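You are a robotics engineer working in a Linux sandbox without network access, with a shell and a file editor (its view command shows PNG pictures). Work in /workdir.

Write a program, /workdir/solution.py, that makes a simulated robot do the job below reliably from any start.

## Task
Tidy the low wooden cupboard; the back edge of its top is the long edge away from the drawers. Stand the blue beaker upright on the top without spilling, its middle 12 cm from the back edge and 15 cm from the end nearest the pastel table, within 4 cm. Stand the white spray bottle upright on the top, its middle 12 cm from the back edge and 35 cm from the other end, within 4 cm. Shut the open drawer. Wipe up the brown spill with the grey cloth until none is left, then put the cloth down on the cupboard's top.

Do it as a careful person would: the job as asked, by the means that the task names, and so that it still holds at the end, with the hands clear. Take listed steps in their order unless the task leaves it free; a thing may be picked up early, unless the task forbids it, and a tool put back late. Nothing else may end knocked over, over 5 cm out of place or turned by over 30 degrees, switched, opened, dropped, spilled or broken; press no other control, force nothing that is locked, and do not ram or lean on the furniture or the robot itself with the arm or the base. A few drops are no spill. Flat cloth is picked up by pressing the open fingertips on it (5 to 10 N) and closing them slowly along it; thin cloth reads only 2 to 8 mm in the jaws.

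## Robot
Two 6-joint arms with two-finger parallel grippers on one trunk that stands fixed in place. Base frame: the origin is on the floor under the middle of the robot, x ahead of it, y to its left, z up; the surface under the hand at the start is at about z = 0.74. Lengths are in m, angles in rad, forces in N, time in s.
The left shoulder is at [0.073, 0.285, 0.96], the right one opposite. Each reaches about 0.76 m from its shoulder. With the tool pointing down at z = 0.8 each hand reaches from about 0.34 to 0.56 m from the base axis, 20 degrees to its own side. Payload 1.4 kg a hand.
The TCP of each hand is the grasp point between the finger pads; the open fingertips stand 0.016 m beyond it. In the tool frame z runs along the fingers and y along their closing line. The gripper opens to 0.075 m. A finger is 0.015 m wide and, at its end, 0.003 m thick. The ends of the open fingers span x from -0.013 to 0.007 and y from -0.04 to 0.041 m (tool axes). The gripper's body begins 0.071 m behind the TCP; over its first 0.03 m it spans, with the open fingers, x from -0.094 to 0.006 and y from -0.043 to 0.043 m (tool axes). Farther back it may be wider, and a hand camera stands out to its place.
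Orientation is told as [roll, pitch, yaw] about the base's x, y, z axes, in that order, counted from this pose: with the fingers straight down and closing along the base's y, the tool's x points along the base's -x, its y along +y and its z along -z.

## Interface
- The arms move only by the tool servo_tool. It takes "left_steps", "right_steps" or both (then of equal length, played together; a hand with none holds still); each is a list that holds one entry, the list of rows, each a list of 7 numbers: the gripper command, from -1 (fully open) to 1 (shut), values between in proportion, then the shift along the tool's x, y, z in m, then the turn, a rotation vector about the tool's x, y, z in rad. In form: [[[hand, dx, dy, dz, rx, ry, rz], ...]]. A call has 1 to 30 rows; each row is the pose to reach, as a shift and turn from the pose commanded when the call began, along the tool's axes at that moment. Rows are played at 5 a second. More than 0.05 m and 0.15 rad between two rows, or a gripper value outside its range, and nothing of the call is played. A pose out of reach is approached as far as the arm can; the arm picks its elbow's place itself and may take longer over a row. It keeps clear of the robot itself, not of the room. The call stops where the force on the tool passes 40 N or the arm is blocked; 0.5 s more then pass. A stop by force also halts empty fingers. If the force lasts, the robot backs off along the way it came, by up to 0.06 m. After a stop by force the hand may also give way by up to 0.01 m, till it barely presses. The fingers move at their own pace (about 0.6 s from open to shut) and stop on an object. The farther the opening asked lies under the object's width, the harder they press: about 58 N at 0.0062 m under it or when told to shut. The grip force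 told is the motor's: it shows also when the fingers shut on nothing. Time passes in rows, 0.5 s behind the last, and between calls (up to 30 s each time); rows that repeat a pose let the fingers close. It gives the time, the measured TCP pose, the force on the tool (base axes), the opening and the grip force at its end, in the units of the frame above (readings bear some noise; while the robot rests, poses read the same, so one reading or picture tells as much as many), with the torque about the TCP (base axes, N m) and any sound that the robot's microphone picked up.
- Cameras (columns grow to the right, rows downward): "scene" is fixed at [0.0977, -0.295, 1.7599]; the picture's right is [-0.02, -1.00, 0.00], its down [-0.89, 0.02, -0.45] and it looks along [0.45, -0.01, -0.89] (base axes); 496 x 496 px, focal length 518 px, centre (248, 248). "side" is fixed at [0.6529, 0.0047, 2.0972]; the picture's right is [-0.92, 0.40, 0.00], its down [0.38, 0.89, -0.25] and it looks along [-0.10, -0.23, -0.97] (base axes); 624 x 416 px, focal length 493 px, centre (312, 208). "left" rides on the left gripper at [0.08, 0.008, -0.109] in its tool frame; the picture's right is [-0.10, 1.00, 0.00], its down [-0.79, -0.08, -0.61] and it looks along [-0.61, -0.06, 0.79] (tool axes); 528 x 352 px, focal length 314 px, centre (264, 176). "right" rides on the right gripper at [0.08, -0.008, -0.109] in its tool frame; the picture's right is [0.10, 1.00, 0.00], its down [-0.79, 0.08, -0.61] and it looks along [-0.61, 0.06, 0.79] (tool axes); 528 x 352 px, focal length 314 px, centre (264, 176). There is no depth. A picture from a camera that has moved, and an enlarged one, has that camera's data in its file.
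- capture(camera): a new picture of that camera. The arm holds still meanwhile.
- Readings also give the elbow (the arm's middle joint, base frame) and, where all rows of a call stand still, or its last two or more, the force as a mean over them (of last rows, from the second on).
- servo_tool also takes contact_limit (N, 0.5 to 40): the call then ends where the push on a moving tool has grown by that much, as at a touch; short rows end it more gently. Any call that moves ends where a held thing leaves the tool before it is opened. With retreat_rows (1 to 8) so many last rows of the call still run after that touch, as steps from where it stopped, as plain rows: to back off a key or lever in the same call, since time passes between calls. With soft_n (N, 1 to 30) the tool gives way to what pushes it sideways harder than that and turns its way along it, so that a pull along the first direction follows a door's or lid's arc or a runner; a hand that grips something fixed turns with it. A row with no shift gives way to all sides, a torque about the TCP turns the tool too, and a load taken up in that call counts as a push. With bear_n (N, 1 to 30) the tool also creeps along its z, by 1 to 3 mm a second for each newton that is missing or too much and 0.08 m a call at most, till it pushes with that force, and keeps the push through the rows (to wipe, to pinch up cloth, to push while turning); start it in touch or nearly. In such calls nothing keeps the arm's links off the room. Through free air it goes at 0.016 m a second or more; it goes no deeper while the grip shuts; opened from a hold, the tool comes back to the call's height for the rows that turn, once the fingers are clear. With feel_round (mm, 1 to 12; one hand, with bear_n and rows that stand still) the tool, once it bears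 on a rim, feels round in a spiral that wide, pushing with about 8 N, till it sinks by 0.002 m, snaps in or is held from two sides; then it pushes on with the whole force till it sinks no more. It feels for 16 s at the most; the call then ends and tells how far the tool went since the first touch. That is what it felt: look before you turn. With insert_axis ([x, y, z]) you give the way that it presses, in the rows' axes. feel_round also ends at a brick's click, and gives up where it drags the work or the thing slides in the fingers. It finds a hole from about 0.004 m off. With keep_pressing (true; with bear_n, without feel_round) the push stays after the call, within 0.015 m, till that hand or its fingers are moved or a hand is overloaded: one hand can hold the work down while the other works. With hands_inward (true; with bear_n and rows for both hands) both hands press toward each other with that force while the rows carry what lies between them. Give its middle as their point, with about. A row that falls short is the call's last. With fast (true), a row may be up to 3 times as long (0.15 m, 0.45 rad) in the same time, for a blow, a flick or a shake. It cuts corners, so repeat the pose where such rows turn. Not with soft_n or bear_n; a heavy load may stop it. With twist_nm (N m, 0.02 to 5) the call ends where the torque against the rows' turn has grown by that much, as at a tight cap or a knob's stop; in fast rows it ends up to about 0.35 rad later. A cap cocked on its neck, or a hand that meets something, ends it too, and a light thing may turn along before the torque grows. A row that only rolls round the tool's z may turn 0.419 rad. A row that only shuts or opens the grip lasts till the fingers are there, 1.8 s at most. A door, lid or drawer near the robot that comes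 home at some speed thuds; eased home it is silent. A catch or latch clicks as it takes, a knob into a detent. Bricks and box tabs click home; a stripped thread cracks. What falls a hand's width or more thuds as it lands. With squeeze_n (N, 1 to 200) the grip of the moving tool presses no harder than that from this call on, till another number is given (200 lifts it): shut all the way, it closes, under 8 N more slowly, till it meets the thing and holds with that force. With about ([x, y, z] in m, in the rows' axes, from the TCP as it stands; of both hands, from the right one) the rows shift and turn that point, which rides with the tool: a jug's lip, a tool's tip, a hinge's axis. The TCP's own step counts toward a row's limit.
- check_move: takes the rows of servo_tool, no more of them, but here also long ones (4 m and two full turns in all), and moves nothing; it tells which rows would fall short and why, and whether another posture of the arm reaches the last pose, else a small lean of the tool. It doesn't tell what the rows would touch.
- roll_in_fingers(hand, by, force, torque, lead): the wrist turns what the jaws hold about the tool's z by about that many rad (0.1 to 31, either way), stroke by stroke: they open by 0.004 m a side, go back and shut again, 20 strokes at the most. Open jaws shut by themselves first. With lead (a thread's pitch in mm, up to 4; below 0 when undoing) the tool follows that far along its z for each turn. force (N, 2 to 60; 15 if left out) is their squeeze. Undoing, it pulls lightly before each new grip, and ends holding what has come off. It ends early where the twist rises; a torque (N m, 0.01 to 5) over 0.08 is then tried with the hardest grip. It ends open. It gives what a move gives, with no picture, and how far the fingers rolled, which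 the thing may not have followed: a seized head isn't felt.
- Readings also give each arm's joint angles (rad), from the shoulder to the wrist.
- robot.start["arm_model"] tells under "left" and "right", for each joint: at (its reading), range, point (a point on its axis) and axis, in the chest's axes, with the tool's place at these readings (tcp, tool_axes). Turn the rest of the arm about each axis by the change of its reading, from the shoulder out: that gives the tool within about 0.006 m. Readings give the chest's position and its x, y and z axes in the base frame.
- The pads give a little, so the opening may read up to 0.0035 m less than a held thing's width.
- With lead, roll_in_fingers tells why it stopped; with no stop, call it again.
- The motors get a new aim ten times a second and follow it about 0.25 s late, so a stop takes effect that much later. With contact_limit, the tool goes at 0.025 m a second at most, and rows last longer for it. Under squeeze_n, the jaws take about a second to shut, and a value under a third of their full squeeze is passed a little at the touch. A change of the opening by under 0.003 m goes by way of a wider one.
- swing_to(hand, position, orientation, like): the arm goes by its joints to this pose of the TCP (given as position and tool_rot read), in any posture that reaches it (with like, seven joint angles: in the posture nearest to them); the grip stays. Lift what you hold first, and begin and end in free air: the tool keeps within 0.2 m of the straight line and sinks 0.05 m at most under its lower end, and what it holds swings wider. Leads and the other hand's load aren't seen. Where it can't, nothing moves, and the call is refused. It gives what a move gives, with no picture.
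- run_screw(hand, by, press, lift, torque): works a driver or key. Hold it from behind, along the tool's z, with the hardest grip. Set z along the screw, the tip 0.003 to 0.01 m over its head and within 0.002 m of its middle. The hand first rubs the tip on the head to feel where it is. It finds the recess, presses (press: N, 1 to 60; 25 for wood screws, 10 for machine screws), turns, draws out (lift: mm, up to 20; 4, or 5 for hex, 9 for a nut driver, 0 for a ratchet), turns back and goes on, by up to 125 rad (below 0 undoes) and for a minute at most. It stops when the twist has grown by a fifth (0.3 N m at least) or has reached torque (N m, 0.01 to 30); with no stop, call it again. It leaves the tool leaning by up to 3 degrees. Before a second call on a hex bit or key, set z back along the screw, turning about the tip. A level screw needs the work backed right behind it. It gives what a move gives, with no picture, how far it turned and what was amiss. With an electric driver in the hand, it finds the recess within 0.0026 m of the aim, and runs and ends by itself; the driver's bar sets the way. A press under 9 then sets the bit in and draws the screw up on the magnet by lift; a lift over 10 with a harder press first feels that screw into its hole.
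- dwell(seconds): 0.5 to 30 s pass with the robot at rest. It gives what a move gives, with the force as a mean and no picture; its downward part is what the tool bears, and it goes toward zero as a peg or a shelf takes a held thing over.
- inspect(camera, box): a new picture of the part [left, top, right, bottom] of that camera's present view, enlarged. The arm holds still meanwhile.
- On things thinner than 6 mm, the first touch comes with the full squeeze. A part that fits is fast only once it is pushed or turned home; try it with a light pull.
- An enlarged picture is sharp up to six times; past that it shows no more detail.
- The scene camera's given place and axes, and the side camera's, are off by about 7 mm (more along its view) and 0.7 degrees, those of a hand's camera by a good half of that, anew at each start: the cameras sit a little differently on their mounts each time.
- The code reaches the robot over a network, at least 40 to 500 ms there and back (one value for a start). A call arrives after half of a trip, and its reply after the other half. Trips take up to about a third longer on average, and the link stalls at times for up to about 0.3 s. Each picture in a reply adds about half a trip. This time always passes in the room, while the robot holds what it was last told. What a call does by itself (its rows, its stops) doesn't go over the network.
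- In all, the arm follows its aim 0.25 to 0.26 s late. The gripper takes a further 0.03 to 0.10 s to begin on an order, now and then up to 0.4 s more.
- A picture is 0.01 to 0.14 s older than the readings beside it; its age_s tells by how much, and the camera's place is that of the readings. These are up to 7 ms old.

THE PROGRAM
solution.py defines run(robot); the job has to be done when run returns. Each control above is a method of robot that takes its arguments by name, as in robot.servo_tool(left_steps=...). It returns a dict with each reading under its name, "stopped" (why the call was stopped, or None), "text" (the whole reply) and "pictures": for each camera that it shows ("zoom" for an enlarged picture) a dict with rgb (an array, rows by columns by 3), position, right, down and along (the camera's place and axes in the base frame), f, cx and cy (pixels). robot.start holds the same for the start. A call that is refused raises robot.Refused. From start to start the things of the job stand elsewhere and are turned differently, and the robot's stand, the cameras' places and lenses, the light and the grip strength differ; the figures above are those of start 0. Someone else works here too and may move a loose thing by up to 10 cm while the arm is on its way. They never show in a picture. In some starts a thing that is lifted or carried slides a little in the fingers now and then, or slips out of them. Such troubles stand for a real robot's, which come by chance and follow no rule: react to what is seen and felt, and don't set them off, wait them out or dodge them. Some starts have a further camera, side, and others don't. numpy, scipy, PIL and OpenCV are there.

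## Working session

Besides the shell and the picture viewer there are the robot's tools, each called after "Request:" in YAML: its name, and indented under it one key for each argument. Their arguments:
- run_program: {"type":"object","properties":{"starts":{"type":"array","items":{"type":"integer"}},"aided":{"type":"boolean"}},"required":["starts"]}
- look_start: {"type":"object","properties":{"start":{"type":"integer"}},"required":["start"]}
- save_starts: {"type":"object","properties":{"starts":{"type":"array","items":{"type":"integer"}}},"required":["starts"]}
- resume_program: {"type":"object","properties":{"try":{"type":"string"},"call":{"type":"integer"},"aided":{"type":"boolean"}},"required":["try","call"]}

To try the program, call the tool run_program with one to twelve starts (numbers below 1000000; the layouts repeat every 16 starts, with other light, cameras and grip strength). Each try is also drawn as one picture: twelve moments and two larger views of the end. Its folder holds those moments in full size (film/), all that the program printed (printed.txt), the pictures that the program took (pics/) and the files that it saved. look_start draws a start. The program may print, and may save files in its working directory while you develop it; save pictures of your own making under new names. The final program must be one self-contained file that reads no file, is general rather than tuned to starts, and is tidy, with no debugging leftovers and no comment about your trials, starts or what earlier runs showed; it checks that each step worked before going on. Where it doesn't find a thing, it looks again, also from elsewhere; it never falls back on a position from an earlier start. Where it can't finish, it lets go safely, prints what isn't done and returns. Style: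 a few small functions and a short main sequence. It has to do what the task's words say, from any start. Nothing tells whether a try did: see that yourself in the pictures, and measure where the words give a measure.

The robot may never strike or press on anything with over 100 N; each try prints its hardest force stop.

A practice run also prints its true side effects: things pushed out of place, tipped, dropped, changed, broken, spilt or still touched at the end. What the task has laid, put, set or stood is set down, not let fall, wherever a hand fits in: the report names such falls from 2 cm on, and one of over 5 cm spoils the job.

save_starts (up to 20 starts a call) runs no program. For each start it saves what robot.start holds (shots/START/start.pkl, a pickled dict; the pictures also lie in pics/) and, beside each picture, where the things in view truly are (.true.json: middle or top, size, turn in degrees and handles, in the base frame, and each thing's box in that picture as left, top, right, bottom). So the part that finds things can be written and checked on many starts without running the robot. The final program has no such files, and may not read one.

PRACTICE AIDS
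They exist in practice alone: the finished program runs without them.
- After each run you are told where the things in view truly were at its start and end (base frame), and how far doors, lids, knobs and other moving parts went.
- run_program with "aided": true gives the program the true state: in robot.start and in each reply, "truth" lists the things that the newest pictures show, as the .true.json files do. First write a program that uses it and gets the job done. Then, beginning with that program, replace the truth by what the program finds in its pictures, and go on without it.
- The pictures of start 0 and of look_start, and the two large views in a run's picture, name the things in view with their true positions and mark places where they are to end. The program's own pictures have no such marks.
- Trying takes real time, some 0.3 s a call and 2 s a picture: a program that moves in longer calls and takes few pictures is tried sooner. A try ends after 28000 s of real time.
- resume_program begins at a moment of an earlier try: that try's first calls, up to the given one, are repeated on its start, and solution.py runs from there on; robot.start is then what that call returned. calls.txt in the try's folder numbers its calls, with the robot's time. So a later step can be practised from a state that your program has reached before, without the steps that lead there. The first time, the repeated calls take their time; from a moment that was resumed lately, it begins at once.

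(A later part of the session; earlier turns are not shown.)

Request:
run_program:
  starts: [160,161,162,163,164,165,166,168,169,170,173,175]

```text
start 160: the program ran to its end; ended at 423 s after 143 calls; force stops 0; side effects: none; picture: runs/043_start160/film.png
truly, at the start (base frame, m): water beaker middle [0.464, -0.585, 0.805], turned 99.0 degrees; low cupboard top top [0.506, -0.364, 0.74], turned -135.0 degrees; cleaning spray middle [0.787, -0.207, 0.875], turned 121.0 degrees; top low cupboard drawer middle [0.371, -0.23, 0.355], slid to 0.1 (shut 0.0, open 0.365); dusting rag middle [0.637, -0.102, 0.743]; sponge middle [0.385, -0.421, 0.756]; lid middle [-0.065, -0.772, 0.877], turned -135.0 degrees; spare rice jar middle [-0.065, -0.772, 0.807], turned -135.0 degrees; left low cupboard door middle [0.496, -0.039, 0.61], turned to 0.0 degrees (shut 0.0, open 108.0); right low cupboard door middle [0.181, -0.355, 0.61], turned to 0.0 degrees (shut 0.0, open 108.0)
truly, at the end (base frame, m): water beaker middle [0.369, -0.644, 0.805], turned 82.0 degrees; low cupboard top top [0.506, -0.364, 0.74], turned -135.0 degrees; cleaning spray middle [0.649, -0.36, 0.875], turned 162.0 degrees; top low cupboard drawer middle [0.442, -0.301, 0.355], slid to -0.0 (shut 0.0, open 0.365); dusting rag middle [0.618, -0.151, 0.753]
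truly, parts that move: top low cupboard drawer slides from 0 (shut) to 365 (open) mm: 100 at the start, -0 to 100 on the way, -0 at the end; left low cupboard door turns from 0 (shut) to 108 (open) degrees: 0 at the start, 0 to 0 on the way, 0 at the end; right low cupboard door turns from 0 (shut) to 108 (open) degrees: 0 at the start, 0 to 0 on the way, 0 at the end; cleaning spray trigger turns from 0 (shut) to 20 (open) degrees: -0 at the start, -0 to -0 on the way, -0 at the end
Done: stand the beaker at its place
Done: stand the bottle at its place
Done: shut the drawer
Done: wipe up the spill and put the cloth down

start 161: the program ran to its end; ended at 335 s after 143 calls; force stops 0; side effects: none; picture: runs/043_start161/film.png
truly, at the start (base frame, m): water beaker middle [0.697, 0.473, 0.805], turned 16.0 degrees; low cupboard top top [0.506, 0.435, 0.74], turned -45.0 degrees; cleaning spray middle [0.355, 0.828, 0.875], turned -115.0 degrees; top low cupboard drawer middle [0.371, 0.301, 0.355], slid to 0.1 (shut 0.0, open 0.365); dusting rag middle [0.243, 0.566, 0.743]; left low cupboard door middle [0.181, 0.425, 0.61], turned to 0.0 degrees (shut 0.0, open 108.0); sponge middle [0.595, 0.241, 0.756]
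truly, at the end (base frame, m): water beaker middle [0.79, 0.299, 0.805], turned -14.0 degrees; low cupboard top top [0.506, 0.435, 0.74], turned -45.0 degrees; cleaning spray middle [0.501, 0.593, 0.875], turned -126.0 degrees; top low cupboard drawer middle [0.441, 0.371, 0.355], slid to 0.0007 (shut 0.0, open 0.365); dusting rag middle [0.289, 0.54, 0.756]
truly, parts that move: top low cupboard drawer slides from 0 (shut) to 365 (open) mm: 100 at the start, 0.7 to 100 on the way, 0.7 at the end; left low cupboard door turns from 0 (shut) to 108 (open) degrees: 0 at the start, 0 to 0 on the way, 0 at the end; right low cupboard door turns from 0 (shut) to 108 (open) degrees: 0 at the start, 0 to 0 on the way, 0 at the end; cleaning spray trigger turns from 0 (shut) to 20 (open) degrees: -0 at the start, -0 to -0 on the way, -0 at the end
Done: stand the beaker at its place
Done: stand the bottle at its place
Done: shut the drawer
Done: wipe up the spill and put the cloth down

start 162: the program ran to its end; ended at 369 s after 142 calls; force stops 0; side effects: none; picture: runs/043_start162/film.png
truly, at the start (base frame, m): water beaker middle [0.509, -0.489, 0.805], turned -16.0 degrees; low cupboard top top [0.576, -0.293, 0.74], turned -135.0 degrees; cleaning spray middle [0.794, -0.265, 0.875], turned -9.0 degrees; top low cupboard drawer middle [0.442, -0.159, 0.355], slid to 0.1 (shut 0.0, open 0.365); dusting rag middle [0.708, -0.031, 0.743]; lid middle [0.006, -0.701, 0.877], turned -135.0 degrees; sponge middle [0.342, -0.465, 0.756]; spare rice jar middle [0.006, -0.701, 0.807], turned -135.0 degrees; lid middle [-0.049, -0.813, 0.852], turned -135.0 degrees; rice bath jar middle [-0.049, -0.813, 0.794], turned -135.0 degrees
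truly, at the end (base frame, m): water beaker middle [0.447, -0.574, 0.805], turned -25.0 degrees; low cupboard top top [0.576, -0.293, 0.74], turned -135.0 degrees; cleaning spray middle [0.718, -0.294, 0.875], turned -1.0 degrees; top low cupboard drawer middle [0.513, -0.23, 0.355], slid to -0.0 (shut 0.0, open 0.365); dusting rag middle [0.656, -0.115, 0.756]; lid middle [0.006, -0.701, 0.877], turned -135.0 degrees; sponge middle [0.342, -0.465, 0.756]; spare rice jar middle [0.006, -0.701, 0.807], turned -135.0 degrees
truly, parts that move: top low cupboard drawer slides from 0 (shut) to 365 (open) mm: 100 at the start, -0 to 100 on the way, -0 at the end; cleaning spray trigger turns from 0 (shut) to 20 (open) degrees: -0 at the start, -0 to -0 on the way, -0 at the end; right low cupboard door turns from 0 (shut) to 108 (open) degrees: 0 at the start, 0 to 0 on the way, 0 at the end; left low cupboard door turns from 0 (shut) to 108 (open) degrees: 0 at the start, 0 to 0 on the way, 0 at the end
Done: stand the beaker at its place
Done: stand the bottle at its place
Done: shut the drawer
Done: wipe up the spill and put the cloth down

start 163: the program ran to its end; ended at 455 s after 152 calls; force stops 0; side effects: none; picture: runs/043_start163/film.png
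truly, at the start (base frame, m): water beaker middle [0.549, -0.459, 0.805], turned -172.0 degrees; low cupboard top top [0.576, -0.293, 0.74], turned -135.0 degrees; cleaning spray middle [0.816, -0.276, 0.875], turned 155.0 degrees; top low cupboard drawer middle [0.442, -0.159, 0.355], slid to 0.1 (shut 0.0, open 0.365); dusting rag middle [0.708, -0.031, 0.743]; sponge middle [0.337, -0.47, 0.756]
truly, at the end (base frame, m): water beaker middle [0.436, -0.594, 0.805], turned -176.0 degrees; low cupboard top top [0.576, -0.293, 0.74], turned -135.0 degrees; cleaning spray middle [0.716, -0.303, 0.875], turned 158.0 degrees; top low cupboard drawer middle [0.513, -0.23, 0.355], slid to -0.0 (shut 0.0, open 0.365); dusting rag middle [0.671, -0.089, 0.752]
truly, parts that move: top low cupboard drawer slides from 0 (shut) to 365 (open) mm: 100 at the start, -0 to 100 on the way, -0 at the end; cleaning spray trigger turns from 0 (shut) to 20 (open) degrees: -0 at the start, -0 to -0 on the way, -0 at the end; right low cupboard door turns from 0 (shut) to 108 (open) degrees: 0 at the start, 0 to 0 on the way, 0 at the end; left low cupboard door turns from 0 (shut) to 108 (open) degrees: 0 at the start, 0 to 0 on the way, 0 at the end
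Done: stand the beaker at its place
Done: stand the bottle at its place
Done: shut the drawer
Done: wipe up the spill and put the cloth down

start 164: the program ran to its end; ended at 471 s after 193 calls; force stops 0; side effects: none; picture: runs/043_start164/film.png
truly, at the start (base frame, m): water beaker middle [0.174, -0.652, 0.805], turned 43.0 degrees; low cupboard top top [0.3, -0.515, 0.74], turned -180.0 degrees; cleaning spray middle [0.544, -0.632, 0.875], turned -139.0 degrees; top low cupboard drawer middle [0.3, -0.325, 0.355], slid to 0.1 (shut 0.0, open 0.365); dusting rag middle [0.578, -0.422, 0.743]; sponge middle [0.017, -0.47, 0.756]
truly, at the end (base frame, m): water beaker middle [0.009, -0.62, 0.805], turned 26.0 degrees; low cupboard top top [0.3, -0.515, 0.74], turned -180.0 degrees; cleaning spray middle [0.397, -0.616, 0.875], turned -159.0 degrees; top low cupboard drawer middle [0.3, -0.425, 0.355], slid to -0.0 (shut 0.0, open 0.365); dusting rag middle [0.599, -0.415, 0.756]
truly, parts that move: top low cupboard drawer slides from 0 (shut) to 365 (open) mm: 100 at the start, -0 to 100 on the way, -0 at the end; cleaning spray trigger turns from 0 (shut) to 20 (open) degrees: -0 at the start, -0 to -0 on the way, -0 at the end; right low cupboard door turns from 0 (shut) to 108 (open) degrees: 0 at the start, 0 to 0 on the way, 0 at the end; left low cupboard door turns from 0 (shut) to 108 (open) degrees: 0 at the start, 0 to 0 on the way, 0 at the end
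Done: stand the beaker at its place
Done: stand the bottle at its place
Done: shut the drawer
Done: wipe up the spill and put the cloth down

start 165: the program ran to its end; ended at 394 s after 143 calls; force stops 0; side effects: none; picture: runs/043_start165/film.png
truly, at the start (base frame, m): water beaker middle [0.194, -0.591, 0.805], turned -82.0 degrees; low cupboard top top [0.3, -0.515, 0.74], turned -180.0 degrees; cleaning spray middle [0.514, -0.697, 0.875], turned 163.0 degrees; top low cupboard drawer middle [0.3, -0.325, 0.355], slid to 0.1 (shut 0.0, open 0.365); dusting rag middle [0.578, -0.422, 0.743]; sponge middle [0.005, -0.47, 0.756]; cleaning spray trigger middle [0.549, -0.708, 0.965], turned to -0.0 degrees (shut 0.0, open 20.0)
truly, at the end (base frame, m): water beaker middle [0.013, -0.621, 0.805], turned -118.0 degrees; low cupboard top top [0.3, -0.515, 0.74], turned -180.0 degrees; cleaning spray middle [0.407, -0.613, 0.875], turned -176.0 degrees; top low cupboard drawer middle [0.3, -0.425, 0.355], slid to -0.0 (shut 0.0, open 0.365); dusting rag middle [0.584, -0.432, 0.752]; sponge middle [0.005, -0.47, 0.756]; lid middle [-0.392, -0.4, 0.877], turned -180.0 degrees
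truly, parts that move: top low cupboard drawer slides from 0 (shut) to 365 (open) mm: 100 at the start, -0 to 100 on the way, -0 at the end; cleaning spray trigger turns from 0 (shut) to 20 (open) degrees: -0 at the start, -0 to -0 on the way, -0 at the end; right low cupboard door turns from 0 (shut) to 108 (open) degrees: 0 at the start, 0 to 0 on the way, 0 at the end; left low cupboard door turns from 0 (shut) to 108 (open) degrees: 0 at the start, 0 to 0 on the way, 0 at the end; bottom low cupboard drawer slides from 0 (shut) to 365 (open) mm: 0 at the start, 0 to 0 on the way, 0 at the end
Done: stand the beaker at its place
Done: stand the bottle at its place
Done: shut the drawer
Done: wipe up the spill and put the cloth down

start 166: the program ran to its end; ended at 389 s after 144 calls; force stops 0; side effects: none; picture: runs/043_start166/film.png
truly, at the start (base frame, m): water beaker middle [0.251, -0.696, 0.805], turned -136.0 degrees; low cupboard top top [0.3, -0.515, 0.74], turned 180.0 degrees; cleaning spray middle [0.589, -0.638, 0.875], turned 19.0 degrees; top low cupboard drawer middle [0.3, -0.325, 0.355], slid to 0.1 (shut 0.0, open 0.365); dusting rag middle [0.578, -0.423, 0.743]; sponge middle [0.185, -0.47, 0.756]
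truly, at the end (base frame, m): water beaker middle [0.011, -0.622, 0.805], turned -152.0 degrees; low cupboard top top [0.3, -0.515, 0.74], turned 180.0 degrees; cleaning spray middle [0.402, -0.612, 0.875], turned -43.0 degrees; top low cupboard drawer middle [0.3, -0.425, 0.355], slid to -0.0 (shut 0.0, open 0.365); dusting rag middle [0.556, -0.412, 0.751]; sponge middle [0.185, -0.47, 0.756]; cleaning spray trigger middle [0.375, -0.587, 0.965], turned to -0.0 degrees (shut 0.0, open 20.0)
truly, parts that move: top low cupboard drawer slides from 0 (shut) to 365 (open) mm: 100 at the start, -0 to 100 on the way, -0 at the end; cleaning spray trigger turns from 0 (shut) to 20 (open) degrees: -0 at the start, -0 to -0 on the way, -0 at the end; right low cupboard door turns from 0 (shut) to 108 (open) degrees: 0 at the start, 0 to 0 on the way, 0 at the end; left low cupboard door turns from 0 (shut) to 108 (open) degrees: 0 at the start, 0 to 0 on the way, 0 at the end; bottom low cupboard drawer slides from 0 (shut) to 365 (open) mm: 0 at the start, 0 to 0 on the way, 0 at the end
Done: stand the beaker at its place
Done: stand the bottle at its place
Done: shut the drawer
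Done: wipe up the spill and put the cloth down

start 168: the program ran to its end; ended at 337 s after 134 calls; force stops 0; side effects: none; picture: runs/043_start168/film.png
truly, at the start (base frame, m): water beaker middle [0.575, -0.541, 0.805], turned 29.0 degrees; low cupboard top top [0.576, -0.364, 0.74], turned -135.0 degrees; cleaning spray middle [0.824, -0.208, 0.875], turned -145.0 degrees; top low cupboard drawer middle [0.442, -0.23, 0.355], slid to 0.1 (shut 0.0, open 0.365); dusting rag middle [0.708, -0.102, 0.743]; sponge middle [0.437, -0.508, 0.756]; right low cupboard door middle [0.251, -0.355, 0.61], turned to 0.0 degrees (shut 0.0, open 108.0)
truly, at the end (base frame, m): water beaker middle [0.445, -0.651, 0.805], turned 5.0 degrees; low cupboard top top [0.576, -0.364, 0.74], turned -135.0 degrees; cleaning spray middle [0.725, -0.36, 0.875], turned -165.0 degrees; top low cupboard drawer middle [0.513, -0.3, 0.355], slid to -0.0 (shut 0.0, open 0.365); dusting rag middle [0.654, -0.178, 0.758]
truly, parts that move: top low cupboard drawer slides from 0 (shut) to 365 (open) mm: 100 at the start, -0 to 100 on the way, -0 at the end; right low cupboard door turns from 0 (shut) to 108 (open) degrees: 0 at the start, 0 to 0 on the way, 0 at the end; cleaning spray trigger turns from 0 (shut) to 20 (open) degrees: -0 at the start, -0 to -0 on the way, -0 at the end; left low cupboard door turns from 0 (shut) to 108 (open) degrees: 0 at the start, 0 to 0 on the way, 0 at the end; bottom low cupboard drawer slides from 0 (shut) to 365 (open) mm: 0 at the start, 0 to 0 on the way, 0 at the end
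Done: stand the beaker at its place
Done: stand the bottle at its place
Done: shut the drawer
Done: wipe up the spill and put the cloth down

start 169: the program ran to its end; ended at 844 s after 264 calls; force stops 0; side effects: cleaner tipped; picture: runs/043_start169/film.png
truly, at the start (base frame, m): water beaker middle [0.699, 0.416, 0.805], turned -33.0 degrees; low cupboard top top [0.506, 0.435, 0.74], turned -45.0 degrees; cleaning spray middle [0.312, 0.791, 0.875], turned -60.0 degrees; top low cupboard drawer middle [0.371, 0.301, 0.355], slid to 0.1 (shut 0.0, open 0.365); dusting rag middle [0.243, 0.566, 0.743]; sponge middle [0.583, 0.294, 0.756]; left low cupboard door middle [0.181, 0.425, 0.61], turned to 0.0 degrees (shut 0.0, open 108.0); right low cupboard door middle [0.496, 0.11, 0.61], turned to 0.0 degrees (shut 0.0, open 108.0)
truly, at the end (base frame, m): water beaker middle [0.792, 0.287, 0.805], turned -68.0 degrees; low cupboard top top [0.506, 0.435, 0.74], turned -45.0 degrees; cleaning spray middle [0.344, 0.658, 0.768], turned -108.0 degrees; top low cupboard drawer middle [0.442, 0.371, 0.355], slid to -0.0 (shut 0.0, open 0.365); dusting rag middle [0.257, 0.564, 0.753]
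truly, parts that move: top low cupboard drawer slides from 0 (shut) to 365 (open) mm: 100 at the start, -0 to 100 on the way, -0 at the end; left low cupboard door turns from 0 (shut) to 108 (open) degrees: 0 at the start, 0 to 0 on the way, 0 at the end; right low cupboard door turns from 0 (shut) to 108 (open) degrees: 0 at the start, 0 to 0 on the way, 0 at the end; cleaning spray trigger turns from 0 (shut) to 20 (open) degrees: -0 at the start, -0 to -0 on the way, -0 at the end
Trouble: the bottle is not where it was
Trouble: the bottle is not where it was
Trouble: the bottle is not where it was
Trouble: the bottle is not where it was
Trouble: the bottle is not where it was
Trouble: the bottle is not to be seen
Done: stand the beaker at its place
Not done: stand the bottle at its place
Done: shut the drawer
Done: wipe up the spill and put the cloth down

start 170: the program ran to its end; ended at 1101 s after 283 calls; force stops 0; side effects: cleaner tipped; picture: runs/043_start170/film.png
truly, at the start (base frame, m): water beaker middle [0.632, -0.565, 0.805], turned -62.0 degrees; low cupboard top top [0.506, -0.435, 0.74], turned -135.0 degrees; cleaning spray middle [0.772, -0.385, 0.875], turned 63.0 degrees; top low cupboard drawer middle [0.371, -0.3, 0.355], slid to 0.1 (shut 0.0, open 0.365); dusting rag middle [0.637, -0.172, 0.743]; sponge middle [0.366, -0.51, 0.756]; right low cupboard door middle [0.181, -0.425, 0.61], turned to 0.0 degrees (shut 0.0, open 108.0); lid middle [-0.065, -0.843, 0.877], turned -135.0 degrees; spare rice jar middle [-0.065, -0.843, 0.807], turned -135.0 degrees
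truly, at the end (base frame, m): water beaker middle [0.369, -0.711, 0.805], turned -100.0 degrees; low cupboard top top [0.506, -0.435, 0.74], turned -135.0 degrees; cleaning spray middle [0.622, -0.606, 0.768], turned -161.0 degrees; top low cupboard drawer middle [0.442, -0.371, 0.355], slid to -0.0 (shut 0.0, open 0.365); dusting rag middle [0.608, -0.204, 0.752]
truly, parts that move: top low cupboard drawer slides from 0 (shut) to 365 (open) mm: 100 at the start, -0 to 100 on the way, -0 at the end; right low cupboard door turns from 0 (shut) to 108 (open) degrees: 0 at the start, 0 to 0 on the way, 0 at the end; cleaning spray trigger turns from 0 (shut) to 20 (open) degrees: -0 at the start, -0 to -0 on the way, -0 at the end; left low cupboard door turns from 0 (shut) to 108 (open) degrees: 0 at the start, 0 to 0 on the way, 0 at the end
Trouble: the bottle is not to be seen
Trouble: the bottle is not to be seen
Trouble: the bottle is not to be seen
Trouble: the bottle is not to be seen
Trouble: the bottle is not to be seen
Trouble: the bottle is not to be seen
Trouble: the bottle is not to be seen
Trouble: the bottle is not to be seen
Trouble: the bottle is not to be seen
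Trouble: the bottle is not to be seen
Trouble: the bottle is not to be seen
Trouble: the bottle is not to be seen
Trouble: the bottle is not to be seen
Done: stand the beaker at its place
Not done: stand the bottle at its place
Done: shut the drawer
Done: wipe up the spill and put the cloth down

start 173: the program ran to its end; ended at 366 s after 145 calls; force stops 0; side effects: none; picture: runs/043_start173/film.png
truly, at the start (base frame, m): water beaker middle [0.203, -0.586, 0.805], turned -52.0 degrees; low cupboard top top [0.3, -0.515, 0.74], turned -180.0 degrees; cleaning spray middle [0.623, -0.674, 0.875], turned -149.0 degrees; top low cupboard drawer middle [0.3, -0.325, 0.355], slid to 0.1 (shut 0.0, open 0.365); dusting rag middle [0.578, -0.422, 0.743]; sponge middle [0.016, -0.47, 0.756]
truly, at the end (base frame, m): water beaker middle [0.007, -0.616, 0.805], turned -93.0 degrees; low cupboard top top [0.3, -0.515, 0.74], turned -180.0 degrees; cleaning spray middle [0.408, -0.632, 0.875], turned 105.0 degrees; top low cupboard drawer middle [0.3, -0.424, 0.355], slid to 0.0007 (shut 0.0, open 0.365); dusting rag middle [0.556, -0.461, 0.755]; sponge middle [0.016, -0.47, 0.756]
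truly, parts that move: top low cupboard drawer slides from 0 (shut) to 365 (open) mm: 100 at the start, 0.7 to 100 on the way, 0.7 at the end; right low cupboard door turns from 0 (shut) to 108 (open) degrees: 0 at the start, 0 to 0 on the way, 0 at the end; cleaning spray trigger turns from 0 (shut) to 20 (open) degrees: -0 at the start, -0 to -0 on the way, -0 at the end; left low cupboard door turns from 0 (shut) to 108 (open) degrees: 0 at the start, 0 to 0 on the way, 0 at the end; bottom low cupboard drawer slides from 0 (shut) to 365 (open) mm: 0 at the start, 0 to 0 on the way, 0 at the end
Done: stand the beaker at its place
Done: stand the bottle at its place
Done: shut the drawer
Done: wipe up the spill and put the cloth down

start 175: the program ran to its end; ended at 403 s after 139 calls; force stops 0; side effects: none; picture: runs/043_start175/film.png
truly, at the start (base frame, m): water beaker middle [0.245, -0.687, 0.805], turned 91.0 degrees; low cupboard top top [0.3, -0.515, 0.74], turned -180.0 degrees; cleaning spray middle [0.572, -0.639, 0.875], turned 17.0 degrees; top low cupboard drawer middle [0.3, -0.325, 0.355], slid to 0.1 (shut 0.0, open 0.365); dusting rag middle [0.578, -0.422, 0.743]; sponge middle [0.1, -0.525, 0.756]; cleaning spray trigger middle [0.537, -0.649, 0.965], turned to -0.0 degrees (shut 0.0, open 20.0)
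truly, at the end (base frame, m): water beaker middle [0.024, -0.627, 0.805], turned 61.0 degrees; low cupboard top top [0.3, -0.515, 0.74], turned -180.0 degrees; cleaning spray middle [0.4, -0.628, 0.875], turned -42.0 degrees; top low cupboard drawer middle [0.3, -0.425, 0.355], slid to -0.0 (shut 0.0, open 0.365); dusting rag middle [0.56, -0.441, 0.751]; sponge middle [0.1, -0.525, 0.756]; cleaning spray trigger middle [0.372, -0.604, 0.965], turned to -0.0 degrees (shut 0.0, open 20.0)
truly, parts that move: top low cupboard drawer slides from 0 (shut) to 365 (open) mm: 100 at the start, -0 to 100 on the way, -0 at the end; cleaning spray trigger turns from 0 (shut) to 20 (open) degrees: -0 at the start, -0 to -0 on the way, -0 at the end; right low cupboard door turns from 0 (shut) to 108 (open) degrees: 0 at the start, 0 to 0 on the way, 0 at the end; left low cupboard door turns from 0 (shut) to 108 (open) degrees: 0 at the start, 0 to 0 on the way, 0 at the end; bottom low cupboard drawer slides from 0 (shut) to 365 (open) mm: 0 at the start, 0 to 0 on the way, 0 at the end
Done: stand the beaker at its place
Done: stand the bottle at its place
Done: shut the drawer
Done: wipe up the spill and put the cloth down
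```

```bash
cd /workdir/runs; for s in 169 170; do echo == $s; grep -n "STEP stand the bottle" -m1 -A48 043_start$s/trace.txt | cut -c1-215; done; grep -c leant 043*/trace.txt
```

```text
== 169
54:STEP stand the bottle at its place
55-PIC 10 scene []
56-spot bottle 0.3 [-0.3886  0.1229  0.    ]
57-OFF bottle [-0.2886  0.0079  0.    ]
58-PIC 11 scene []
59-spot beaker 0.2 [ 0.3035  0.1077 -0.    ]
60-spot bottle 0.3 [-0.3886  0.123  -0.    ]
61-spot sponge 0.55 [ 0.1519 -0.0342  0.    ]
62-plan bottle left 0.0565 [0.8734 0.5226 0.001  1.5612 0.0192 0.1364] turn 353 room [0.0397] elbow [2.   1.94 1.8  1.81 2.1  2.16 2.15 2.38]
63-plan bottle right -1.3073 [0.5696 0.0047 0.0005 1.6318 0.02   0.143 ] turn 350 room [-1.2] elbow [0.24 0.24 0.24 0.24 0.24 0.24 0.24 0.24]
64-    l 25 t 109.9 [0.3594, 0.6654, 0.8901] err [-3.  1.  3.] F [-0.2, 0.2, 2.7] gap 0.075 q [ 0.53  0.8   2.02 -1.26  1.43  0.02] lag [   6.   11.   18. -126.  -16.   92.]   
65-PIC 12 scene []
66-spot bottle 0.28 [-0.3887  0.1229  0.    ]
67-PIC 13 left []
68-sight bottle 0.35 [0.0024 0.0117 0.0023] [-2.   0.9 -1.7] 
69-plan bottle left 0.0609 [0.8856 0.5087 0.0011 1.5728 0.0194 0.1353] turn 354 room [0.0367] elbow [1.93 1.87 1.73 1.74 2.04 2.12 2.11 2.34]
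70-    l 1 t 120.9 [0.3602, 0.6766, 0.8866] err [-7. -0.  1.] F [-3.3, -2.0, 2.5] gap 0.075 q [ 0.55  0.84  1.96 -1.28  1.43  0.05] lag [  7.  -5.  31. -61. -12.  38.]   
71-    l 4 t 122.4 [0.3352, 0.7313, 0.8859] err [-8. -0. -0.] F [-4.9, -4.3, 3.4] gap 0.075 q [ 0.68  0.87  1.89 -1.24  1.31  0.05] lag [  8.   3.  25. -65.  -5.  42.]   
72-    l 1 t 123.3 [0.34, 0.733, 0.8868] err [-3.  1.  1.] F [-1.7, -2.9, 1.1] gap 0.075 q [ 0.68  0.87  1.87 -1.19  1.31  0.02] lag [ 11.   5.  23. -69.  -7.  50.]   
73-    l 1 t 124.3 [0.3424, 0.7331, 0.8854] err [-0.  1. -1.] F [0.2, 1.2, -2.1] gap 0.075 q [ 0.68  0.87  1.86 -1.16  1.31 -0.  ] lag [ 13.   5.  18. -54.  -7.  37.]   
74-PIC 14 scene []
75-spot bottle 0.27 [-0.3885  0.1229 -0.    ]
76-PIC 15 left []
77-sight bottle 0.31 [-0.0015  0.0032  0.0053] [-1.2  1.8 -2.8] 
78-plan bottle left 0.0616 [0.879  0.4557 0.0002 1.5741 0.0195 0.1352] turn 353 room [0.0363] elbow [1.93 1.87 1.73 1.73 2.05 2.13 2.13 2.37]
79-    l 1 t 135.9 [0.3406, 0.734, 0.8841] err [-0. -1. -7.] F [-1.1, 0.2, -2.4] gap 0.075 q [ 0.68  0.87  1.86 -1.14  1.31 -0.  ] lag [  9.  17.  17. -45.  -1.  33.]   
80-    l 1 t 136.8 [0.3425, 0.7354, 0.8883] err [ 1.  0. -3.] F [2.0, 0.0, -3.3] gap 0.075 q [ 0.68  0.87  1.86 -1.17  1.3   0.02] lag [  8.  26.  13. -55.  -5.  43.]   
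81-    l 1 t 137.7 [0.3421, 0.7353, 0.891] err [ 1.  0. -0.] F [0.3, -0.1, -1.4] gap 0.075 q [ 0.68  0.86  1.86 -1.17  1.3   0.01] lag [  8.  28.  10. -60.  -5.  43.]   
82-    l 7 t 139.8 [0.3118, 0.8036, 0.9043] err [ 1. -0. 13.] F [-4.7, -5.4, 3.6] gap 0.075 q [ 0.83  0.89  1.73 -1.08  1.15  0.  ] lag [  6.  -3.  17. -52.   1.  36.]   
83-    l 1 t 140.7 [0.3119, 0.804, 0.8949] err [1. 0. 3.] F [-1.1, -1.1, 1.3] gap 0.075 q [ 0.84  0.91  1.73 -1.07  1.14 -0.  ] lag [  7.  -8.  19. -44.  -6.  28.]   
84-    l 1 t 141.6 [0.3106, 0.8037, 0.8892] err [-0. -0. -2.] F [-2.4, -2.0, 2.3] gap 0.075 q [ 0.84  0.92  1.72 -1.07  1.15  0.01] lag [  8.  -2.  17. -39.  -6.  29.]   
85-PIC 16 left []
86-    l 1 t 143.6 [0.3095, 0.8036, 0.8895] err [-2. -0. -2.] F [-2.8, -4.1, 2.9] gap 0.044 q [ 0.84  0.92  1.72 -1.08  1.15  0.01] lag [  8.  -0.  16. -43.   0.  32.]   
87-    l 16 t 147.6 [0.308, 0.8022, 0.8898] err [-3. -2. -2.] F [-4.0, -5.5, 4.2] gap 0.044 q [ 0.84  0.91  1.73 -1.05  1.16  0.01] lag [  8. -13.  21. -15.   3.  31.]   
88-    l 1 t 148.5 [0.308, 0.8022, 0.8899] err [-3. -2. -2.] F [-3.2, -4.8, 3.3] gap 0.044 q [ 0.84  0.91  1.73 -1.05  1.16  0.01] lag [  8. -13.  21. -15.   3.  31.]   
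89-    l 30 t 155.4 [0.511, 0.5869, 0.885] err [-4.  0. -7.] F [-4.6, -1.9, 5.6] gap 0.044 q [ 0.38  0.74  2.13 -1.26  0.66 -0.01] lag [ 10. -13.  25.  -7.  -2.  17.]   
90-PIC 17 left []
91-    l 1 t 156.6 [0.5105, 0.5874, 0.8847] err [-1.  1. -0.] F [-5.2, -2.4, 4.2] gap 0.044 q [ 0.38  0.74  2.13 -1.28  0.67 -0.01] lag [  7.  -2.  20. -56.  -2.  27.]   
92-    l 1 t 157.7 [0.5095, 0.588, 0.882] err [-2.  1. -3.] F [0.3, -1.1, 0.0] gap 0.0681 q [ 0.38  0.74  2.13 -1.26  0.67 -0.02] lag [  9.  -2.  20. -40.  -2.  22.]   
93-    l 6 t 159.6 [0.4727, 0.5286, 0.8673] err [ -2.   1. -17.] F [2.8, 2.0, -3.0] gap 0.0681 q [ 0.26  0.67  2.36 -1.37  0.79 -0.04] lag [ 12.  28.   8. -23.  -8.  20.]   
94-    l 20 t 164.3 [0.2906, 0.1993, 1.1463] err [-3. -2. -1.] F [1.4, 2.0, -2.7] gap 0.0749 q [-0.44 -0.78  2.03  0.73  0.04 -0.01] lag [-38. -27.  28. -20.  40.  -9.]   
95-PIC 18 scene []
96-spot bottle 0.28 [-0.1019  0.1049 -0.    ]
97-OFF bottle [-0.0019 -0.0101 -0.    ]
98-STEP shut the drawer
99-PIC 19 scene []
100-drawer edge 0.31572223 0.10200000000000001
101-PIC 20 scene []
102-spot beaker 0.2 [ 0.3035  0.1077 -0.    ]
== 170
52:STEP stand the bottle at its place
53-PIC 10 scene []
54-spot bottle 0.26 [-0.2236  0.1628  0.    ]
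55-OFF bottle [-0.1236  0.0478  0.    ]
56-PIC 11 scene []
57-spot beaker 0.24 [ 0.2875  0.1085 -0.    ]
58-spot bottle 0.26 [-0.2239  0.1629  0.    ]
59-spot sponge 0.35 [ 0.1502 -0.0272 -0.    ]
60-plan bottle left -1.3152 [-0.9    -0.0453  0.0001  1.6809  0.02    0.1542] turn 20 room [-1.2] elbow [0.24 0.24 0.24 0.24 0.24 0.24 0.24 0.24]
61-plan bottle right 0.0397 [-0.6529  0.122   0.      1.667   0.0162  0.1614] turn 70 room [0.038] elbow [1.56 1.34 0.92 0.92 1.62 1.94 1.93 2.26]
62-    r 30 t 125.3 [0.6023, -0.3962, 1.028] err [ -62. -102.  117.] F [-3.8, 0.2, -1.9] gap 0.0745 q [ 0.08  0.48  1.77 -0.55 -0.86 -0.37] lag [ 1. -9. -8. 43. -4. 34.]   
63-    r 15 t 129.1 [0.6649, -0.2901, 0.9202] err [1. 4. 9.] F [-8.8, -1.5, 3.9] gap 0.0745 q [ 0.26  0.99  1.55 -1.13 -1.04 -0.13] lag [  7. -29.  -6.  55. -16.  32.]   
64-PIC 12 scene []
65-spot bottle 0.27 [-0.2236  0.1628  0.    ]
66-PIC 13 right []
67-sight bottle 0.43 [-0.0009  0.0099 -0.0054] [ 3.  -4.9 -2.7] 
68-plan bottle right 0.0388 [-0.6551  0.3024  0.      1.6658  0.0162  0.1616] turn 71 room [0.0385] elbow [1.56 1.35 0.93 0.94 1.66 1.92 1.91 2.22]
69-    r 1 t 142.1 [0.6645, -0.2851, 0.9149] err [2. 1. 9.] F [-2.1, -2.0, 2.2] gap 0.0745 q [ 0.27  1.    1.55 -1.15 -1.04 -0.13] lag [  0. -22. -14.  53. -15.  30.]   
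70-    r 4 t 143.7 [0.7039, -0.3224, 0.921] err [-1.  5. 10.] F [-9.1, -1.4, 3.4] gap 0.0745 q [ 0.18  1.08  1.35 -1.02 -0.95 -0.11] lag [ 10. -25.   5.  21. -18.  23.]   
71-    r 1 t 144.8 [0.7055, -0.3259, 0.913] err [0. 1. 2.] F [-2.3, 0.5, 1.0] gap 0.0745 q [ 0.17  1.1   1.35 -1.02 -0.94 -0.11] lag [  9. -26.   3.  34. -20.  35.]   
72-PIC 14 scene []
73-spot bottle 0.26 [-0.2238  0.1626 -0.    ]
74-PIC 15 right []
75-sight bottle 0.45 [-0.0023 -0.0034 -0.0015] [ 2.7 -4.8 -2.8] 
76-plan bottle right 0.0388 [-0.6568  0.3569  0.0001  1.6714  0.0163  0.1617] turn 71 room [0.0372] elbow [1.57 1.36 0.95 0.96 1.67 1.89 1.89 2.19]
77-    r 1 t 159.0 [0.7053, -0.3289, 0.9122] err [2. 1. 3.] F [1.1, 1.6, 0.5] gap 0.0745 q [ 0.17  1.1   1.35 -1.04 -0.94 -0.12] lag [  9. -26.  -6.  44. -17.  34.]   
78-    r 1 t 160.0 [0.7052, -0.3294, 0.9129] err [2. 1. 3.] F [1.2, 0.7, 1.4] gap 0.0745 q [ 0.17  1.11  1.35 -1.05 -0.94 -0.13] lag [ 10. -26. -14.  51. -15.  41.]   
79-    r 1 t 161.1 [0.704, -0.3307, 0.9091] err [ 1. -0. -1.] F [6.2, 2.0, -1.2] gap 0.0745 q [ 0.17  1.11  1.35 -1.06 -0.93 -0.14] lag [ 10. -23. -15.  48. -14.  39.]   
80-    r 7 t 163.3 [0.7537, -0.3843, 0.9142] err [-3. -2. -3.] F [-8.8, 0.2, 1.1] gap 0.0745 q [ 0.06  1.28  0.97 -0.84 -0.84 -0.13] lag [  9. -25.   8.  14. -19.  23.]   
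81-    r 1 t 164.4 [0.7567, -0.3841, 0.9174] err [ 0. -2.  0.] F [-8.6, 0.2, 1.8] gap 0.0745 q [ 0.06  1.28  0.95 -0.82 -0.83 -0.12] lag [  7. -23.   2.  15. -17.  19.]   
82-PIC 16 right []
83-    r 1 t 166.6 [0.7583, -0.3831, 0.9174] err [ 2. -1.  0.] F [-7.6, -0.1, 2.5] gap 0.0548 q [ 0.06  1.28  0.94 -0.8  -0.83 -0.11] lag [  7. -21.  -6.  29. -13.  28.]   
84-    r 16 t 170.7 [0.7586, -0.3842, 0.92] err [ 2. -2.  3.] F [-2.7, 0.0, 2.6] gap 0.0527 q [ 0.06  1.28  0.94 -0.8  -0.83 -0.1 ] lag [  5. -23. -12.  34. -17.  40.]   
85-    r 1 t 171.8 [0.7587, -0.3845, 0.9205] err [ 2. -2.  0.] F [1.1, 0.3, 2.0] gap 0.0527 q [ 0.06  1.28  0.94 -0.8  -0.83 -0.1 ] lag [  5. -17. -13.  29. -17.  40.]   
86-    r 30 t 178.8 [0.6478, -0.4356, 0.9658] err [ 4. -1. 46.] F [-3.9, 1.8, 7.1] gap 0.033 q [-0.36  0.81  1.87 -1.39  0.49  0.04] lag [   9.  -43.  -19. -102.   -9.   12.]   
87-PIC 17 right []
88-    r 2 t 180.6 [0.6474, -0.4341, 0.9684] err [-0.  2.  3.] F [-5.1, 2.3, 3.6] gap 0.033 q [-0.36  0.82  1.87 -1.41  0.49  0.04] lag [ 10. -20.   4.  -1. -12.  28.]   
89-    r 1 t 181.8 [0.6474, -0.4327, 0.9642] err [-0.  3. -2.] F [-3.5, 1.6, 2.7] gap 0.0573 q [-0.36  0.83  1.87 -1.42  0.5   0.04] lag [ 10. -12.   3.  -6.  -5.  28.]   
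90-    r 6 t 183.5 [0.617, -0.4338, 0.9464] err [36. 10. -0.] F [4.0, -0.4, -3.0] gap 0.0573 q [-0.39  0.82  2.   -1.54  0.53  0.05] lag [  67.   24. -138.  134.  -68.    4.]   
91-    r 30 t 190.8 [0.5861, -0.556, 1.3052] err [ 349. -438.  158.] F [7.3, -5.9, 5.5] gap 0.075 q [-0.52  0.32  1.23 -0.25  0.39 -0.56] lag [-11.   1.   5. -16.   1. -10.]   
92-    r 22 t 196.1 [0.2383, -0.1161, 1.1524] err [1. 2. 5.] F [-0.1, 1.0, -1.1] gap 0.075 q [ 0.83 -0.74  1.98  0.75 -0.05  0.02] lag [ 33.  12. -17.  -1. -54.  16.]   
93-PIC 18 scene []
94-spot bottle 0.09 [0.0834 0.1757 0.    ]
95-PIC 19 side []
96-aligned 0.18 [ 0.  -0.1 -0.7]
97-spot bottle 0.08 [ 0.419   0.0877 -0.    ]
98-    r 20 t 216.3 [0.1862, -0.4895, 1.0737] err [ 2. -3. -0.] F [0.3, 1.9, -3.5] gap 0.075 q [-0.97 -0.29  1.7   1.34 -0.02 -0.01] lag [ 16.   7.  -2. -10. -17.  -9.]   
99-PIC 20 right []
100-    r 13 t 220.2 [-0.0429, -0.5307, 1.1466] err [ 3.  0. -1.] F [1.2, -2.0, 3.2] gap 0.075 q [-1.98 -0.74  1.99  0.77 -0.01  0.01] lag [ 16.   6. -10.  18. -14.  14.]   
043_start160/trace.txt:0
043_start161/trace.txt:0
043_start162/trace.txt:0
043_start163/trace.txt:0
043_start164/trace.txt:0
043_start165/trace.txt:0
043_start166/trace.txt:0
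043_start168/trace.txt:0
043_start169/trace.txt:0
043_start170/trace.txt:0
043_start173/trace.txt:0
043_start175/trace.txt:0
```

```bash
cd /workdir/dev; cat sh.py
```

```text
"""sh.py run:idx,idx ... -> v.png"""
import sys,pickle,cv2,numpy as np
from util import tile
ims=[]
for spec in sys.argv[1:]:
    f,ks=spec.split(':'); LOG=pickle.load(open(f'/workdir/runs/{f}/log.pkl','rb'))[0]
    for k in map(int,ks.split(',')):
        im=cv2.resize(LOG[k][2]['rgb'][:,:,::-1],(396,264),interpolation=cv2.INTER_AREA); cv2.putText(im,f'{f}:{k} {LOG[k][1]}',(2,258),0,0.5,(0,255,255),1); ims.append(im)
cv2.imwrite('v.png',tile(ims,4))
```

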